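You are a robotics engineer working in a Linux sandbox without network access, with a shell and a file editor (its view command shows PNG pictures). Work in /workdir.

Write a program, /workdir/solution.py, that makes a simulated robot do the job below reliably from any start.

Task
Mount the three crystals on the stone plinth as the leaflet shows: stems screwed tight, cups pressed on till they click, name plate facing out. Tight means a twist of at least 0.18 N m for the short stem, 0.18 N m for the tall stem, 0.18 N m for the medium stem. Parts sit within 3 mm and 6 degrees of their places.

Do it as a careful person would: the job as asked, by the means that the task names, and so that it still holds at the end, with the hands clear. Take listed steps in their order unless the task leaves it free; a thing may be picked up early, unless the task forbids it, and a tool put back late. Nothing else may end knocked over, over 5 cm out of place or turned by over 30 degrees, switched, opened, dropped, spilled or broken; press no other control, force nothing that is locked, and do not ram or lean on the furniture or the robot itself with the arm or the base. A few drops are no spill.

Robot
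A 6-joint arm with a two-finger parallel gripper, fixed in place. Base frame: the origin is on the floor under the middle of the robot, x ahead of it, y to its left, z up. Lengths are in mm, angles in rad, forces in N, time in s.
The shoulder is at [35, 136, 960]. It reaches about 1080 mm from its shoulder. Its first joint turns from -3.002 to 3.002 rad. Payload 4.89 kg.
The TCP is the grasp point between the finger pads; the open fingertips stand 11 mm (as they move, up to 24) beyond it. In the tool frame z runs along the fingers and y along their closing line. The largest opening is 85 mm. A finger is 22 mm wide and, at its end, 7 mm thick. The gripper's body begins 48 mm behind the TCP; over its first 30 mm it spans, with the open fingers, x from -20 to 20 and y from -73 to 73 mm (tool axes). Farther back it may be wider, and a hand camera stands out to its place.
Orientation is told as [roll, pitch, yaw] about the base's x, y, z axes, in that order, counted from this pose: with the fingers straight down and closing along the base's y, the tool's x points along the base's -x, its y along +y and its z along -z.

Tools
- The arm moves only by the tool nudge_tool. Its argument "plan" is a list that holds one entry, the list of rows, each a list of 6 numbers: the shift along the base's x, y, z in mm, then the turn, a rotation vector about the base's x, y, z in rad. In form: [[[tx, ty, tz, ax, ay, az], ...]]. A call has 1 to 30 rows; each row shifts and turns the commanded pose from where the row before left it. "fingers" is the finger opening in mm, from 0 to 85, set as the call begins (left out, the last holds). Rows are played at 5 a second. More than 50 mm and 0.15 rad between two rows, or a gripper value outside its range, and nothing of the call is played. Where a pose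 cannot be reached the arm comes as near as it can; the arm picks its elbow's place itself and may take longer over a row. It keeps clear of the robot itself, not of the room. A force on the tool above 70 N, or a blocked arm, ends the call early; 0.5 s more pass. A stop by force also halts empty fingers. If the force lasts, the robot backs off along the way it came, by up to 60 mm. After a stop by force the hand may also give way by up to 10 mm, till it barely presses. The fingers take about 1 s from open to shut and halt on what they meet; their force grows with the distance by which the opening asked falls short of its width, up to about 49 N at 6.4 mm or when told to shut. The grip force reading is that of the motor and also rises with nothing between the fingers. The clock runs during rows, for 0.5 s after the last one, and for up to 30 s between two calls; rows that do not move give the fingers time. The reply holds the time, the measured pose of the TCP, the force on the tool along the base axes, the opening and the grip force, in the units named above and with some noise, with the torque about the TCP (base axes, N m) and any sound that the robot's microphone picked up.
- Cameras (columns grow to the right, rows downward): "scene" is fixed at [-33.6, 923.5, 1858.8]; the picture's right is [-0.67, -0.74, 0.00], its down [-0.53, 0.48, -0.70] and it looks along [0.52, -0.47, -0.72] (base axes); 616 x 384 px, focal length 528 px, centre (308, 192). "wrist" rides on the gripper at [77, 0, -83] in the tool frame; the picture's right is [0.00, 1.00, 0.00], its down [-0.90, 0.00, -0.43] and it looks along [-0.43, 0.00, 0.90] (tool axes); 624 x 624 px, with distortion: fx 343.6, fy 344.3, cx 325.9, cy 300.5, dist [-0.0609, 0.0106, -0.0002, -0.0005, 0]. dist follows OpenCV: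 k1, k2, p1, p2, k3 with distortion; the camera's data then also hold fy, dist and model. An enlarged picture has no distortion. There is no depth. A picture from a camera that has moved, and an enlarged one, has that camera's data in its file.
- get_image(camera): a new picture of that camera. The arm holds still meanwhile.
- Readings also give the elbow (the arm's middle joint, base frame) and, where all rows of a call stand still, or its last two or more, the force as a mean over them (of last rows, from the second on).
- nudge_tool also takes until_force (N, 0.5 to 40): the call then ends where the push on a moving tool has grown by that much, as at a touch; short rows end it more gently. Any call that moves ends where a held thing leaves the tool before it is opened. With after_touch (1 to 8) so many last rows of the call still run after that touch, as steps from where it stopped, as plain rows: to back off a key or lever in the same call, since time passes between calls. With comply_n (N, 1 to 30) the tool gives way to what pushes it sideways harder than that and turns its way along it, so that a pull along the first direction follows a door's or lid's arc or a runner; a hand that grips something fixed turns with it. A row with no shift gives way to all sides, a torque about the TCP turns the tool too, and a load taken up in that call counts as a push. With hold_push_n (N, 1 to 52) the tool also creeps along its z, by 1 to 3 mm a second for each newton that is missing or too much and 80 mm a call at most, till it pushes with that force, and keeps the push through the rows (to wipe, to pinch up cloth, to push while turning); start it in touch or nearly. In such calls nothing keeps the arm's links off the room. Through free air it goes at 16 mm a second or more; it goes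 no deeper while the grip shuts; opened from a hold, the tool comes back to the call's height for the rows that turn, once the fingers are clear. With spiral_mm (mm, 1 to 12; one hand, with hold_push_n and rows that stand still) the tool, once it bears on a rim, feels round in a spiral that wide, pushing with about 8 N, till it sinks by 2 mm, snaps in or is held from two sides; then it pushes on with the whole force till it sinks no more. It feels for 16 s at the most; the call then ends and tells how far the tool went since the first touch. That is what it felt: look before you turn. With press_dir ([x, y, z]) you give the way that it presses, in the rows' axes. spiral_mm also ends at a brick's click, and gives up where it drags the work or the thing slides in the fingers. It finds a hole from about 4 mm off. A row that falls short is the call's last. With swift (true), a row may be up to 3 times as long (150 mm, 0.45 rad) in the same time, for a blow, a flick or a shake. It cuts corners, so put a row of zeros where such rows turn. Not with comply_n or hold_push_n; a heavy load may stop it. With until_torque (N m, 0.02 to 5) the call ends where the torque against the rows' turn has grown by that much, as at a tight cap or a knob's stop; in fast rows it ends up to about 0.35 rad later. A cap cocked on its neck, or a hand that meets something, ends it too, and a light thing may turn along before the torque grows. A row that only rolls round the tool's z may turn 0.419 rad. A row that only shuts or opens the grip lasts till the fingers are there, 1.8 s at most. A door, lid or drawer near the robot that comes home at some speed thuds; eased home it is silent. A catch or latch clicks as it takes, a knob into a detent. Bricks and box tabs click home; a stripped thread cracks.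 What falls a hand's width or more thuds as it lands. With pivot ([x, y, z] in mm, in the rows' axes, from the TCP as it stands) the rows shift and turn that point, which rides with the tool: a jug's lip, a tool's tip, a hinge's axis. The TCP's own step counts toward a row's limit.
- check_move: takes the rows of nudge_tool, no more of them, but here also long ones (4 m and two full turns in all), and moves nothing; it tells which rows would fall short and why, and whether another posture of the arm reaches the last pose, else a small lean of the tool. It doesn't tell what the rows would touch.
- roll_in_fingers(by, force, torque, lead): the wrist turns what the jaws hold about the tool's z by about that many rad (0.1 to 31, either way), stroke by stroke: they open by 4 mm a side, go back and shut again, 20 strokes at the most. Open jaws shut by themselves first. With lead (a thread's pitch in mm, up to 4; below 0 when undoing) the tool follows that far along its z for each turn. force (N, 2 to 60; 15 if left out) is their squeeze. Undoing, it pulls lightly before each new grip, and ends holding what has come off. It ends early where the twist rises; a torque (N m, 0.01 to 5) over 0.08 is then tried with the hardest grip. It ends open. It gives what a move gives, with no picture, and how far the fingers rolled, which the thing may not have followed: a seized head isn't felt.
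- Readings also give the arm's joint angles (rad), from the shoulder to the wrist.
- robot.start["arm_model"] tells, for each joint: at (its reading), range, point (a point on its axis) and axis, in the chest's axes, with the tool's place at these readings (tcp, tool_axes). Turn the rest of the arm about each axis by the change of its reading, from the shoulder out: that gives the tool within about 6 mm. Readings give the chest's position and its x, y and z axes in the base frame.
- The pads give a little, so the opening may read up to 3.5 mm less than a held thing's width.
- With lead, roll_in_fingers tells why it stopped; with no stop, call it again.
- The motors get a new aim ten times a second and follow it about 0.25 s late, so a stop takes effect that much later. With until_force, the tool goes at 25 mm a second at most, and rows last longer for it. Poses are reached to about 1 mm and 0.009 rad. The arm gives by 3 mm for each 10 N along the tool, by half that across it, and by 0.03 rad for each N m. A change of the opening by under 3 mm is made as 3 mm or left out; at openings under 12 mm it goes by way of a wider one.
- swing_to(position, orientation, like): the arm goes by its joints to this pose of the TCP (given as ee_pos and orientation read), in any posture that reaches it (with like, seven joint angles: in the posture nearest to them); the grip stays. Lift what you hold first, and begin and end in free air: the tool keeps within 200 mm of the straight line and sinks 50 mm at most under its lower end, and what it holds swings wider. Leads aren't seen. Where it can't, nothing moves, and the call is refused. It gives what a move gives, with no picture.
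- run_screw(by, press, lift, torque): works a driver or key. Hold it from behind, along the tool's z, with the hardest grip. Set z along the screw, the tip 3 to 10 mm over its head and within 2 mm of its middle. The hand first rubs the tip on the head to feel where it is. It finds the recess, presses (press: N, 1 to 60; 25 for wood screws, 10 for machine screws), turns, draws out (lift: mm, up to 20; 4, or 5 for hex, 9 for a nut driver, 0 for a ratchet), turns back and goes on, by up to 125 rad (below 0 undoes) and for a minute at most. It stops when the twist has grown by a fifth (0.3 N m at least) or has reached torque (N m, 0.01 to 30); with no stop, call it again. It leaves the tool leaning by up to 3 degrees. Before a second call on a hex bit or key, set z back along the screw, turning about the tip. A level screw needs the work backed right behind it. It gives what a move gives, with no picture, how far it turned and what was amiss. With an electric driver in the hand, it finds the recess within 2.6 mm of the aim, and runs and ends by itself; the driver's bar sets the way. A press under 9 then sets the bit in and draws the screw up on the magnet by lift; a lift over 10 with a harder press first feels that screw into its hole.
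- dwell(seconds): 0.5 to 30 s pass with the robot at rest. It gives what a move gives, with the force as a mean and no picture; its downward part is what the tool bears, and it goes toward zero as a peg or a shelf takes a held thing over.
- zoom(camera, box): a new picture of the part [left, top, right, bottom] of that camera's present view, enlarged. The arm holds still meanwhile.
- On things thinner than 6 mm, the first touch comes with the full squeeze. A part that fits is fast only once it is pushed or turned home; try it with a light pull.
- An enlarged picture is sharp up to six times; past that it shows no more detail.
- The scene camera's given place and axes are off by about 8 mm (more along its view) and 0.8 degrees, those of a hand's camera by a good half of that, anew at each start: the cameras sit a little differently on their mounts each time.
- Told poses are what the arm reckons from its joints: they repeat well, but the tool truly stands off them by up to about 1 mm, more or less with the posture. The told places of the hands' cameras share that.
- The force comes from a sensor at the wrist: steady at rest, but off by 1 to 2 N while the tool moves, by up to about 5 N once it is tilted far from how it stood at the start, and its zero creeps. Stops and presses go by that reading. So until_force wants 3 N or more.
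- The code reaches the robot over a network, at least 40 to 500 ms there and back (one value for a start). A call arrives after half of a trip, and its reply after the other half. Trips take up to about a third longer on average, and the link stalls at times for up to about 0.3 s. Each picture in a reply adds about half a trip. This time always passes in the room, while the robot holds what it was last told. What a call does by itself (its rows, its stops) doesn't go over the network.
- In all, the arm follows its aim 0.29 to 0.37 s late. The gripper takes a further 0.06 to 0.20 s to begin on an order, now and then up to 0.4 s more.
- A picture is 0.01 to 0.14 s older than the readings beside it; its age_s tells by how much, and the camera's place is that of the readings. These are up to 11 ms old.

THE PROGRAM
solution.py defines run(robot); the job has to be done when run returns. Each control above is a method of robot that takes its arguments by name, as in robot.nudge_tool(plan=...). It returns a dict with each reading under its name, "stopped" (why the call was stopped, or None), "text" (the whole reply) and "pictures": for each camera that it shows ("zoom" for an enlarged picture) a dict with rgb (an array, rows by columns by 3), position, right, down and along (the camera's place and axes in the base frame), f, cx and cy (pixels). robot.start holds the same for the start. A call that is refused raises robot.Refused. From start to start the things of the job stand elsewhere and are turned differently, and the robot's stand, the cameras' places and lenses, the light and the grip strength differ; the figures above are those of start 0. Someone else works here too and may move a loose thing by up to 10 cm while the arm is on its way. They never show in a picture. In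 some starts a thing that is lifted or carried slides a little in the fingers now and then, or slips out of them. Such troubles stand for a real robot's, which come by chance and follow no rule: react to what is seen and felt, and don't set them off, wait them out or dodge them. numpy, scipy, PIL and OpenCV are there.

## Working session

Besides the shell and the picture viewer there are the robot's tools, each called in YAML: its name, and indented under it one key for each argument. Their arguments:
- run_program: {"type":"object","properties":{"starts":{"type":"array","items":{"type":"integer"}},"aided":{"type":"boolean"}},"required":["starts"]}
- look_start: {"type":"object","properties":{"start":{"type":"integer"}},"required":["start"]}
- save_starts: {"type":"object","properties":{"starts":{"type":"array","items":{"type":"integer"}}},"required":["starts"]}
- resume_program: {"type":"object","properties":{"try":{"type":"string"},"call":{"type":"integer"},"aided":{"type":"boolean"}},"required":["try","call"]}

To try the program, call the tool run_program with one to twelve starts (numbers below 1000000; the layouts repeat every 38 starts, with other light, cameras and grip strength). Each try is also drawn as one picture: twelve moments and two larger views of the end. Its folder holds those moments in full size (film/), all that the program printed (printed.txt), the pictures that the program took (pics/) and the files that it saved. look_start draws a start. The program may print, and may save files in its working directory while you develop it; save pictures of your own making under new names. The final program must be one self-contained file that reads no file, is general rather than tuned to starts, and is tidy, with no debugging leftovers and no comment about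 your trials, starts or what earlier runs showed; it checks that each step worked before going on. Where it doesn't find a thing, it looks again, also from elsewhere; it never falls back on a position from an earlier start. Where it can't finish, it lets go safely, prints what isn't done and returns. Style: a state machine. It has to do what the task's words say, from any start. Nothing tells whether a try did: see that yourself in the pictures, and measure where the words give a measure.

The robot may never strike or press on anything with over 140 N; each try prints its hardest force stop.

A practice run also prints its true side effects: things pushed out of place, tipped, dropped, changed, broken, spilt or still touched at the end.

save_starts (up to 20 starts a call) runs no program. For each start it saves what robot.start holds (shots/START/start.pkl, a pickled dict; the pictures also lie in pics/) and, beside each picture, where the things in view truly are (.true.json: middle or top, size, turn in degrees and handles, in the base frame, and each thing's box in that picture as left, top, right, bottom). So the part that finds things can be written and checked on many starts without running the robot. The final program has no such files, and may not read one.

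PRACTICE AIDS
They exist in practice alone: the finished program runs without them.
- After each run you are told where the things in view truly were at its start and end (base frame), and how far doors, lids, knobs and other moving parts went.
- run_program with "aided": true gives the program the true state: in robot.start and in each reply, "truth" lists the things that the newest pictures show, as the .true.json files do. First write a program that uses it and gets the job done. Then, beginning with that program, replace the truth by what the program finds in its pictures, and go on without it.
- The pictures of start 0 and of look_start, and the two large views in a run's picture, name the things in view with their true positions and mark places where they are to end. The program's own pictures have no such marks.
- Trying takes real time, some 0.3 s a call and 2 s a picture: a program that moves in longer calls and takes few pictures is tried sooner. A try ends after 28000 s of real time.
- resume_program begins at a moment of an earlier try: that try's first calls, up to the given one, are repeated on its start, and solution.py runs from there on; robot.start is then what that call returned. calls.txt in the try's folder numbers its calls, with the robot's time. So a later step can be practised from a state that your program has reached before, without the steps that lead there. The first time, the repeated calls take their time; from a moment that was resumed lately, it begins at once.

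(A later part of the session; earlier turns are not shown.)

```bash
cd /workdir && ls && wc src/* 2>/dev/null; ls dev; cat build.py; cat sm.sh seg.sh; cat dev/ed.py
```

```text
build.py
dev
lg.sh
mont.py
pics
runs
scenes
seg.sh
shots
sm.sh
solution.py
src
start0
tr.py
   171    819   6107 src/a_geometry.py
   343   2318  16290 src/b_shapes.py
   331   2019  16946 src/c_vision.py
   221   1219  10677 src/d_scene.py
   201   1199  10317 src/e_arm.py
   429   2993  25228 src/f_survey.py
   314   2327  17885 src/g_planner.py
   289   1727  14550 src/h_fitter.py
   243   1105  10975 src/i_job.py
  2542  15726 128975 total
base.py
c1.py
c2.py
e1.py
e2.py
e3.py
e3lib.py
e4.py
e5.py
e6.py
ed.py
h_drop.py
h_look.py
h_rand.py
logger.py
m3.py
meas.py
meas2.py
o1.py
o10.py
o11.py
o2.py
o3.py
o4.py
o5.py
o6.py
o7.py
o8.py
o9.py
off.py
p1.py
p2.py
spread.py
state.py
"""build.py dev | final | resume RUN CALL [hook.py]"""
import glob,sys,pickle,os
os.chdir('/workdir')
src=''.join(open(f).read() for f in sorted(glob.glob('src/[a-z]_*.py')))
if sys.argv[1]=='final': src=''.join(l for l in src.splitlines(True) if not l.rstrip().endswith('# DEV'))
else:
    src+=open('dev/logger.py').read()+open('dev/state.py').read()
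    if sys.argv[1]=='dev':
        for f in sys.argv[2:]: src+=open(f).read()
    if sys.argv[1]=='resume':
        L=[l for l in open(sys.argv[2]+'/states.txt') if l.startswith("{'n': %s,"%sys.argv[3])]
        s=pickle.load(open('shots/0/start.pkl','rb'))
        src+='STATE='+L[0]+'START0='+repr({k:s[k] for k in ('arm_model','chest position','ee_pos','orientation','finger_gap','contact_force','moment','joint angles')})+'\n'; print(L[0][:50])
        for f in sys.argv[4:]: src+=open(f).read()
open('solution.py','w').write(src); compile(src,'solution.py','exec')
# sm.sh RUNPREFIX : one-line summaries
for d in /workdir/runs/$1*; do echo "--- $(basename $d): $(grep -c '^Mounted' $d/log.txt) mounted; $(tail -1 $d/log.txt | cut -c1-60)"; grep -n '^Setback' $d/log.txt | sed 's/Setback: //; s/the //g' | awk -F: '{if($2==p){c++}else{if(p)print l":" p (c>1?" x"c:"");p=$2;l=$1;c=1}}END{if(p)print l":" p (c>1?" x"c:"")}' | cut -c1-110 | head -${2:-30}; tail -3 $d/printed.txt | cut -c1-200; done
# seg.sh RUN from_regex nlines [occurrence]
f=$(ls -d /workdir/runs/$1)/log.txt; n=$(grep -n "$2" $f | sed -n "${4:-1}p" | cut -d: -f1); sed -n "$((n-${5:-0})),$((n+$3))p" $f | sed 's/<[a-z_<]*//; s/until_/u/; s/fingers=\([0-9.]*\)/f\1/; s/stopped in row/stop/; s/ t[0-9]* / /' | cut -c1-${W:-190}
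def sub(f,a,b):
    import glob
    f=glob.glob('/workdir/src/'+f+'_*.py')[0] if len(f)==1 else f
    s=open(f).read(); assert s.count(a)==1,(f,s.count(a),a[:70]); open(f,'w').write(s.replace(a,b))
def between(f,a,z,b):
    """replace from a up to (not including) z; z=None: to the end"""
    import glob
    f=glob.glob('/workdir/src/'+f+'_*.py')[0] if len(f)==1 else f
    s=open(f).read(); assert s.count(a)==1,(f,s.count(a),a[:70]); i=s.index(a); j=s.index(z,i+1) if z else len(s); open(f,'w').write(s[:i]+b+s[j:])
```

```bash
cd /workdir && cat src/a_geometry.py src/b_shapes.py
```

```text
"""Mounts three crystals on a stone plinth, as the leaflet shows.

The hand camera is calibrated on the plinth, and every thing is found by fitting its
known outline to several pictures. Grips and paths are planned against a model of what
was seen. A state machine (class Job) takes the steps of the leaflet in their order.
Lengths are in mm, angles in rad, forces in N.
"""
import collections
import contextlib
import functools
import itertools

import cv2
import numpy as np
from scipy import ndimage
from scipy.spatial.transform import Rotation

X, Y, Z = np.eye(3)
FINGERS_DOWN = np.diag([-1.0, 1.0, -1.0])


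class Trouble(Exception):
    """A step did not work; it may be tried again."""


class Lost(Trouble):
    """A thing is not where it was believed to be; near is where it was last known."""

    def __init__(self, text, near=None):
        super().__init__(text)
        self.near = near


# ---------------------------------------------------------------- geometry

def unit(v):
    return v / (np.linalg.norm(v, axis=-1, keepdims=True) + 1e-12)


def turn(vector):
    """Rotation matrix of a rotation vector."""
    return cv2.Rodrigues(np.asarray(vector, float))[0]


def turn_vector(matrix):
    return Rotation.from_matrix(matrix).as_rotvec()


def angle_between(a, b):
    return float(np.arccos(np.clip(unit(a) @ unit(b), -1, 1)))


def wrapped(angle, period=2 * np.pi):
    return (angle + period / 2) % period - period / 2


def heading(yaw):
    return np.array([np.cos(yaw), np.sin(yaw), 0.0])


def yaw_of(v):
    return float(np.arctan2(v[1], v[0]))


def turn_onto(a, b):
    """The shortest rotation that takes direction a to direction b."""
    return turn(unit(np.cross(a, b)) * angle_between(a, b))


class Pose:
    """A place p and axes R (as columns). pose @ other chains two poses."""

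    def __init__(self, p=(0, 0, 0), R=np.eye(3)):
        self.p = np.array(p, float)
        self.R = np.array(R, float)

    def __matmul__(self, other):
        return Pose(self.at(other.p), self.R @ other.R)

    def inverse(self):
        return Pose(-self.p @ self.R, self.R.T)

    def at(self, local):
        return np.asarray(local) @ self.R.T + self.p

    def local(self, points):
        return (np.asarray(points) - self.p) @ self.R

    def shifted(self, by):
        return Pose(self.p + by, self.R)

    def turned(self, matrix, about):
        return Pose(about + matrix @ (self.p - about), matrix @ self.R)

    @property
    def axis(self):
        return self.R[:, 2]


def level_pose(p, yaw):
    return Pose(p, turn(yaw * Z))


class Kinematics:
    """Closed-form joint angles for the elbow-up posture, with lengths from the arm model."""

    def __init__(self, start):
        model = start["arm_model"]
        used = [0, 1, 3, 4, 5, 6]
        point = np.array(model["point"])[used]
        axis = np.array(model["axis"])[used]
        self.limits = np.array(model["range"])[used]
        self.base = point[0] + start["chest position"]
        self.upper = np.linalg.norm(np.cross(point[2] - point[1], axis[1]))
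        self.fore = np.linalg.norm(np.cross(point[3] - point[2], axis[1]))
        self.aside = (point[4] - point[0]) @ axis[1]
        self.wrist = abs((point[5] - point[4]) @ axis[4])
        self.hand = (np.array(model["tcp"]) - point[4]) @ axis[5]

    def joints(self, tool):
        """The six joint angles, or None out of reach."""
        w = tool.p - self.hand * tool.axis - self.base
        radius = np.hypot(w[0], w[1])
        if radius < 1.5 * self.aside:
            return None
        swing = yaw_of(w) - np.arcsin(self.aside / radius)
        m = turn(-swing * Z) @ tool.R @ FINGERS_DOWN
        pitch = np.arctan2(m[0, 2], m[2, 2])
        out = w @ heading(swing) - self.wrist * np.cos(pitch)
        up = w[2] + self.wrist * np.sin(pitch)
        bend = (out ** 2 + up ** 2 - self.upper ** 2 - self.fore ** 2) / (2 * self.upper * self.fore)
        if abs(bend) > 1:
            return None
        elbow = np.arccos(bend)
        lift = np.arctan2(out, up) - np.arctan2(self.fore * np.sin(elbow), self.upper + self.fore * bend)
        return np.array([swing, lift, elbow, lift + elbow - pitch,
                         np.pi / 2 + np.arcsin(np.clip(m[1, 2], -1, 1)), -np.arctan2(m[1, 0], m[1, 1])])

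    def easy_joints(self, tool, spare=1.0):
        """The joint angles if they keep away from limits and singular postures, else None."""
        q = self.joints(tool)
        if q is None or abs(q[4] - np.pi / 2) > 1.4 - 0.15 * spare:
            return None
        margin = spare * np.array([0.1, 0.1, 0.3, 0.15, 0.1, 0.1])
        return q if np.all((q > self.limits[:, 0] + margin) & (q < self.limits[:, 1] - margin)) else None

    @staticmethod
    def wrist_angles(q):
        """The hand's pitch, side lean and spin relative to the arm's plane."""
        return np.array([q[1] + q[2] - q[3], np.pi / 2 - q[4], -q[5]])

    def posed(self, point, wrist, local=(0, 0, 0)):
        """The tool pose with these wrist angles that puts a point of the tool frame at point."""
        R = turn(wrist[0] * Y) @ turn(wrist[1] * X) @ turn(wrist[2] * Z) @ FINGERS_DOWN
        aside = self.aside + R[1] @ (self.hand * Z + local)
        away = point - self.base
        R = turn((yaw_of(away) - np.arcsin(np.clip(aside / np.hypot(*away[:2]), -1, 1))) * Z) @ R
        return Pose(point - R @ local, R)

    def link_balls(self, q):
        """Balls (x, y, z, radius) that cover the arm from the elbow to the wrist."""
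        frame = level_pose(self.base, q[0])
        elbow = self.upper * np.array([np.sin(q[1]), 0, np.cos(q[1])])
        wrist = elbow + self.fore * np.array([np.sin(q[1] + q[2]), 0, np.cos(q[1] + q[2])])
        onward = turn((q[1] + q[2] - q[3]) * Y)[:, 0]
        centres = [wrist + t * (elbow - wrist) for t in np.linspace(0, 1, 8)]
        centres += [elbow - y * Y for y in (75, 150)] + [wrist + y * Y for y in (-20, 45, 90, self.aside)]
        centres += [wrist + self.aside * Y + t * onward for t in (-25, 50)]
        return np.column_stack([frame.at(centres), np.full(len(centres), 48.0)])


# ---------------------------------------------------------------- shapes
# An outline is an array of rows (point, tangent, weight) in the thing's own frame.
# A solid is a row (centre, half sizes, 1 for an upright cylinder or 0 for a box).

def line(a, b, step, weight=1.0):
    a, b = np.array(a, float), np.array(b, float)
    length = np.linalg.norm(b - a)
    n = max(1, round(length / step))
    t = (np.arange(n)[:, None] + 0.5) / n
    return np.column_stack([a + t * (b - a), np.tile([*unit(b - a), weight * length / (n * step)], (n, 1))])


def loop(corners, step):
    return np.vstack([line(a, b, step) for a, b in zip(corners, corners[1:] + corners[:1])])


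def rectangle(hx, hy, z, step, y=0.0):
    return loop([(-hx, y - hy, z), (hx, y - hy, z), (hx, y + hy, z), (-hx, y + hy, z)], step)


def circle(centre, radius, step):
    n = max(8, round(2 * np.pi * radius / step))
    a = (np.arange(n) + 0.5) * 2 * np.pi / n
    out = np.column_stack([np.cos(a), np.sin(a), np.zeros(n)])
    return np.column_stack([np.add(centre, radius * out), np.cross(Z, out), np.ones(n)])


def box(hx, hy, z0, z1, x=0.0, y=0.0):
    return [x, y, (z0 + z1) / 2, hx, hy, (z1 - z0) / 2, 0]


def cylinder(radius, z0, z1, x=0.0, y=0.0):
    return [x, y, (z0 + z1) / 2, radius, radius, (z1 - z0) / 2, 1]


class Facets:
    """The edges of a convex body, each given by its ends and the normals of its two faces."""

    def __init__(self, sides, step):
        lines = [line(a, b, step) for a, b, _ in sides]
        self.edges = np.vstack(lines)
        self.faces = np.repeat([faces for _, _, faces in sides], [len(points) for points in lines], axis=0)

    def outline(self, eye):
        edges = self.edges.copy()
        faces = (np.einsum("nij,nj->ni", self.faces, eye - edges[:, :3]) > 0).sum(1)
        edges[:, 6] *= np.array([0.0, 1.0, 0.3])[faces]
        return edges[faces > 0]


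class Shape:
    """How a thing looks from an eye in its own frame: outline, colour and a patch of points that have that colour."""

    colour = None

    def colour_from(self, eye):
        return self.colour


class Flat(Shape):
    """A thing that stands level and shows the same edges from anywhere above."""

    def __init__(self, edges, solids, colour, patch):
        self.edges = np.vstack(edges)
        self.solids = np.array(solids, float)
        self.colour = colour
        self.patch = np.array(patch, float)
        self.middle = self.patch.mean(0)
        self.size = self.radius = np.linalg.norm(self.edges[:, :3] - self.middle, axis=1).max()

    def outline(self, eye):
        return self.edges


class NamePlate(Flat):
    """A thin plate on its long edge. Its black front looks toward -y; its back is brass and its rim glossy."""

    def __init__(self, hx, hy, height):
        sides = []
        for a, b, c in ((X, Y, Z), (Y, Z, X), (Z, X, Y)):
            for u, v in itertools.product((-b, b), (-c, c)):
                ends = (np.array([-a, a]) + u + v + Z) * [hx, hy, height / 2]
                sides.append((*ends, (u, v)))
        self.facets = Facets(sides, 2)
        super().__init__([self.facets.edges], [box(hx, hy, 0, height)], "black",
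                         [(x, 0, height / 2 + z) for x, z, _ in sheet(hx - 3, height / 2 - 3, 0)])

    def outline(self, eye):
        return self.facets.outline(eye)

    def colour_from(self, eye):
        facing = unit(eye - self.middle)[1]
        return "brass" if facing > 0.1 else "black" if facing < -0.1 else "gloss"


class Turned(Shape):
    """A solid of revolution about z, given by its profile (radius, height) from the foot up."""

    STEP = 1.6
    symmetry = None

    def __init__(self, profile, solids, colour):
        self.profile = np.array(profile, float)
        self.solids = np.array(solids, float)
        self.colour = colour
        self.radius, self.height = self.profile.max(0)
        self.middle = self.height / 2 * Z
        self.size = np.hypot(self.radius, self.height / 2)
        section = np.zeros((int(4 * self.height) + 9, int(8 * self.radius) + 17), np.uint8)
        self._middle = section.shape[1] // 2
        both = np.vstack([self.profile, self.profile[::-1] * [-1, 1]])
        cv2.fillPoly(section, [np.rint(4 * both + [self._middle, 4]).astype(np.int32)], 1)
        self._section = cv2.erode(section, np.ones((5, 5), np.uint8))
        cloud = np.random.default_rng(0).uniform([-self.radius, -self.radius, 0],
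                                                 [self.radius, self.radius, self.height], (900, 3))
        self.patch = cloud[self._inside(cloud)][:120]
        self._cache = {}

    def _inside(self, points):
        rows, columns = self._section.shape
        r = np.rint(4 * np.hypot(points[..., 0], points[..., 1])).astype(int) + self._middle
        z = np.rint(4 * points[..., 2]).astype(int) + 4
        return self._section[np.clip(z, 0, rows - 1), np.minimum(r, columns - 1)] > 0

    def unhidden(self, edges, eye):
        ray = unit(eye - edges[:, :3])[:, None] * np.arange(1.0, 70.0, 0.8)[:, None]
        return edges[~self._inside(edges[:, None, :3] + ray).any(1)]

    def _outline_from(self, eye):
        """Silhouettes and creases for an eye in the x-z plane."""
        normals = unit(np.diff(self.profile, axis=0))[:, ::-1] * [1, -1]
        pieces = []
        for k, (nr, nz) in enumerate(normals):
            (r0, z0), (r1, z1) = self.profile[k:k + 2]
            c = (nr * r0 - nz * (eye[2] - z0)) / (nr * eye[0] + 1e-9)
            if abs(c) < 1:
                for s in np.sqrt(1 - c * c) * np.array([-1, 1]):
                    pieces.append(line((r0 * c, r0 * s, z0), (r1 * c, r1 * s, z1), self.STEP))
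            if k > 0:
                ring = circle((0, 0, z0), r0, self.STEP)
                sight = np.column_stack([eye[0] * ring[:, 0] / r0 - r0, np.full(len(ring), eye[2] - z0)])
                faces = (sight @ normals[k - 1:k + 1].T > 0).sum(1)
                crease = 0.35 if normals[k - 1] @ normals[k] < 0.8 else 0.0
                ring[:, 6] = np.array([0.0, 1.0, crease])[faces]
                pieces.append(ring[ring[:, 6] > 0])
        return self.unhidden(np.vstack(pieces), eye)

    def outline(self, eye):
        middle = self.height / 2 * Z
        key = round(angle_between(eye - middle, Z) / 0.04), round(2 * np.log2(np.linalg.norm(eye - middle)))
        if key not in self._cache:
            self._cache[key] = self._outline_from(middle + 2 ** (key[1] / 2) * turn(0.04 * key[0] * Y)[:, 2])
        edges, spin = self._cache[key], turn(-yaw_of(eye) * Z)
        return np.column_stack([edges[:, :3] @ spin, edges[:, 3:6] @ spin, edges[:, 6]])


class Ball(Turned):
    def __init__(self, radius, colour):
        a = np.linspace(0, np.pi, 13)
        super().__init__(radius * np.column_stack([np.sin(a), 1 - np.cos(a)]),
                         [cylinder(radius, 0.3 * radius, 1.7 * radius), cylinder(0.7 * radius, 0, 2 * radius)], colour)

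    def outline(self, eye):
        sight = eye - self.radius * Z
        near = self.radius ** 2 / np.linalg.norm(sight)
        ring = circle((0, 0, near), np.sqrt(self.radius ** 2 - near ** 2), self.STEP)
        R = turn_onto(Z, sight)
        return np.column_stack([ring[:, :3] @ R.T + self.radius * Z, ring[:, 3:6] @ R.T, ring[:, 6]])


class Clawed(Turned):
    """A cup with six prongs, one of them toward its x."""

    symmetry = np.pi / 3

    def outline(self, eye):
        prongs = []
        for out in map(heading, np.arange(6) * self.symmetry):
            a, b = 20.5 * out + 23.5 * Z, 26.3 * out + 33.5 * Z
            side = 1.3 * unit(np.cross(b - a, eye - a))
            prongs += [line(a + side, b + side, 2.3, 1.3), line(a - side, b - side, 2.3, 1.3)]
        return np.vstack([super().outline(eye), self.unhidden(np.vstack(prongs), eye)])


class Pointed(Turned):
    """A six-sided prism with a point, one corner toward its x."""

    symmetry = np.pi / 3

    def __init__(self, radius, shoulder, height, colour):
        super().__init__([(0, 0), (0.9 * radius, 0), (0.9 * radius, shoulder), (0, height)],
                         [cylinder(0.95 * radius, 0, shoulder + 5), cylinder(0.6 * radius, shoulder, height)], colour)
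        low = [radius * heading(k * self.symmetry) for k in range(6)]
        high = [p + shoulder * Z for p in low]
        wall = [heading((k - 0.5) * self.symmetry) for k in range(6)]
        roof = [np.cross(high[k] - high[k - 1], height * Z - high[k]) for k in range(6)]
        self.facets = Facets([side for k in range(6) for side in (
            (low[k - 1], low[k], (-Z, wall[k])), (high[k - 1], high[k], (wall[k], roof[k])),
            (low[k - 1], high[k - 1], (wall[k - 1], wall[k])), (high[k - 1], height * Z, (roof[k - 1], roof[k])))],
            self.STEP)

    def outline(self, eye):
        return self.facets.outline(eye)


def stem(length):
    top = length - 9
    return Turned([(0, 0), (14.5, 0), (14.5, 14), (7, 19), (7, top - 21.5), (12.5, top - 18), (12.5, top - 7),
                   (7.2, top - 4), (8, top), (4, top), (4, length - 1.5), (2.8, length), (0, length)],
                  [cylinder(14.5, 0, 15), cylinder(11, 15, 18), cylinder(7.5, 0, top),
                   cylinder(12.5, top - 19.5, top - 5.5), cylinder(4, top, length)], "brass")


def cup(radius, height, kind=Turned, more=()):
    return kind([(0, 0), (8, 0), (8, 9.5), (radius, 9.5), (radius, height), (radius - 2, height),
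                 (radius - 2, CUP_FLOOR), (0, CUP_FLOOR)],
                [cylinder(8, 0, 10), cylinder(radius, 9.5, height), *more], "brass")


def sheet(hx, hy, z):
    return [(x, y, z) for x in np.linspace(-hx, hx, 8) for y in np.linspace(-hy, hy, 5)]


BENCH_HEIGHT = 740.0  # the usual height of a bench; the calibration measures the true one
PLINTH_TOP, STUD_TOP, STUD_Y, STUD_PITCH = 34.0, 49.0, 14.0, 80.0
SLOT_Y, SLOT_TOP = -36.0, 44.0
PLATE_THICKNESS, BOARD_TOP, REST_TOP, CUP_FLOOR, PIN_LENGTH = 5.0, 10.0, 19.0, 14.0, 9.0
STUDS = (-STUD_PITCH, 0.0, STUD_PITCH)
HOLDER_Y = 75.0
HOLDER = Pose((0, HOLDER_Y, BOARD_TOP))
HALF_TURN = level_pose((0, 0, 0), np.pi)
LYING = Pose((0, 15, 1.5), turn(np.pi / 2 * X))  # the name plate, flat with its middle over the origin
STEMS = ("short stem", "tall stem", "medium stem")
CUPS = ("claw cup", "deep cup", "wide cup")
CRYSTALS = ("rose quartz ball", "amethyst point", "selenite tower")
FIXTURES = ("crystal board", "peg board", "plate rest")
TOPS = {"peg board": BOARD_TOP, "crystal board": BOARD_TOP, "plate rest": BOARD_TOP, "plinth": PLINTH_TOP + 3}
PEGS = list(itertools.product((-35, 35), (-65, 0, 65)))
RINGS = [(0, 9, 24), (-35, -60, 18), (35, -60, 18)]
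LEAFLET = Flat([loop([(-210, -96, 3), (210, -96, 3), (210, 54, 265), (-210, 54, 265)], 10)],
               [box(210, 96 - 4.7 * k, 0, 16.6 * (k + 1), y=4.7 * k) for k in range(16)], "white",
               [(x, 75 * t - 21, 134 + 131 * t) for x, t, _ in sheet(195, 0.9, 0)])

SHAPES = {
    "plinth": Flat([rectangle(130, 50, PLINTH_TOP, 4), rectangle(49, 5, SLOT_TOP, 4, SLOT_Y)]
                   + [circle((x, STUD_Y, STUD_TOP), 3.3, 2) for x in STUDS],
                   [box(130, 50, 0, PLINTH_TOP), box(49, 5, 0, SLOT_TOP, y=SLOT_Y)]
                   + [cylinder(4, 0, STUD_TOP, x, STUD_Y) for x in STUDS], "stone", sheet(120, 42, PLINTH_TOP)),
    "leaflet": LEAFLET,
    "other leaflet": LEAFLET,
    "peg board": Flat([rectangle(70, 100, BOARD_TOP, 5)] + [circle((x, y, 19), 4, 3) for x, y in PEGS],
                      [box(70, 100, 0, BOARD_TOP)] + [cylinder(4.5, 0, 19, x, y) for x, y in PEGS],
                      "wood", sheet(62, 92, BOARD_TOP)),
    "crystal board": Flat([rectangle(70, 100, BOARD_TOP, 5), rectangle(45, 1.5, 40, 5, HOLDER_Y)]
                          + [circle((x, y, 18), r - 3, 5) for x, y, r in RINGS],
                          [box(70, 100, 0, BOARD_TOP), box(50, 5.5, 0, 18, y=HOLDER_Y)]
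                          + [cylinder(r, 0, 18, x, y) for x, y, r in RINGS], "wood", sheet(62, 62, BOARD_TOP)),
    "plate rest": Flat([rectangle(85, 30, 9, 5)], [box(85, 30, 0, 10)] + [box(5, 30, 0, REST_TOP, x) for x in (-55, 55)],
                       "wood", sheet(80, 25, 9)),
    "step plate": Flat([rectangle(110, 22, PLATE_THICKNESS, 4)]
                       + [circle((x, 0, PLATE_THICKNESS), 4.8, 2) for x in STUDS],
                       [box(110, 22, 0, PLATE_THICKNESS)], "brass", sheet(104, 17, PLATE_THICKNESS)),
    "name plate": NamePlate(45, 1.5, 30),
    "short stem": stem(54),
    "tall stem": stem(109),
    "medium stem": stem(79),
    "claw cup": cup(20, 22, Clawed, [cylinder(1.3, z - 2, z + 2, *(r * heading(k * np.pi / 3))[:2]) for k in range(6)
                                     for r, z in ((21, 24), (23.5, 28.5), (26, 32.5))]),
    "deep cup": cup(16, 32),
    "wide cup": cup(22, 21),
    "rose quartz ball": Ball(24, "pink"),
    "amethyst point": Pointed(13, 58, 76, "violet"),
    "selenite tower": Turned([(0, 0), (18, 0), (19, 1), (18.8, 30.5), (15.5, 32.5), (15, 47), (11.5, 49), (11, 59),
                              (7, 61), (6, 68.3), (0, 68.3)],
                             [cylinder(19, 0, 32), cylinder(15.5, 0, 48), cylinder(11.5, 0, 60), cylinder(7, 0, 68)],
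                             "white"),
}

# Where each part's foot belongs in the plinth's frame, in the leaflet's order.
SEATS = {"step plate": np.array([0, STUD_Y, PLINTH_TOP])}
SEATS |= {name: np.array([x, STUD_Y, PLINTH_TOP + PLATE_THICKNESS]) for name, x in zip(STEMS, STUDS)}
SEATS |= {name: SEATS[under] + (SHAPES[under].height - PIN_LENGTH) * Z for name, under in zip(CUPS, STEMS)}
SEATS |= {name: SEATS[under] + CUP_FLOOR * Z for name, under in zip(CRYSTALS, CUPS)}
SEATS["rose quartz ball"] += 2 * Z  # the ball rests on the prongs
SEATS["name plate"] = np.array([0, SLOT_Y, PLINTH_TOP])


# ---------------------------------------------------------------- the hand

CAMERA = Pose((77, 0, -82.1), np.array([[0, 1, 0], [-0.9028, 0, -0.43], [-0.43, 0, 0.9028]]).T)


def fingertip(gap):
    """How far the fingertips stand beyond the TCP at this opening."""
    return np.sqrt(57.5 ** 2 - (gap / 2 - 5.5) ** 2) - 33.0


@functools.lru_cache(64)
def hand_balls(gap):
    """Balls (x, y, z, radius) in the tool frame that cover the hand with a safe margin."""
    tip, half = fingertip(gap), gap / 2
    side = [(x, half + y, tip - z, 1.2) for x in (-11, -5.5, 0, 5.5, 11) for y in (0, 7.5)
            for z in (0, 6, 12, 19, 26, 33)]
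    side += [(x, half + 10.5, tip - z, 5.5) for x in (-4, 4) for z in (10, 17, 24, 31, 38)]
    side += [(x, half + y, tip - 49, 14) for x in (-6, 6) for y in (13, 22)]
    for t in (0.33, 0.67, 1.0):
        side.append((0, half + 24 + t * (35 - half), tip - 49 - t * (tip + 30), 15))
        side += [(x, 14 + (1 - t) * half, tip - 49 - t * (tip + 23), 12) for x in (-12, 12)]
    side += [(0, 18, -69, 24), (0, 35, -90, 24), (20, 20, -110, 16), (-20, 20, -110, 16)]
    middle = [(86.5, 0, -97, 26), (60, 0, -108, 19), (35, 0, -113, 19), (-40, 0, -95, 26), (-40, 0, -110, 26)]
    middle += [(0, 0, -z, 47) for z in range(130, 280, 28)]
    return np.vstack([side, np.array(side) * [1, -1, 1, 1], middle])


def hand_hulls(gap):
    """Corner points of the pieces of the hand that the camera sees."""
    tip, half = fingertip(gap), gap / 2

    def block(x, ys, zs):
        return np.array(list(itertools.product((-x, x), ys, zs)), float)

    knuckle = block(16, (half + 1, half + 31), (tip - 58, tip - 38))
    side = [block(11, (half, half + 7.5), (tip - 38, tip)), block(8, (half + 7, half + 15), (tip - 40, tip - 6)),
            np.vstack([knuckle, block(20, (5, 67), (-70, -75))])]
    return side + [hull * [1, -1, 1] for hull in side] + [block(20, (-42, 42), (-46, -75))]


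def moved_balls(pose, balls):
    return np.column_stack([pose.at(balls[:, :3]), balls[:, 3]])


@functools.cache
def skin_balls(shape):
    """Small balls all over a thing, in its own frame."""
    points = []
    for x, y, z, hx, hy, hz, is_round in shape.solids:
        for level in np.linspace(z - hz, z + hz, int(hz / 6) + 2):
            ring = circle((0, 0, level), hx, 10) if is_round else rectangle(hx, hy, level, 8)
            points.append(ring[:, :3] + [x, y, 0])
    points = np.vstack(points)
    return np.column_stack([points, np.full(len(points), 0.5)])
```

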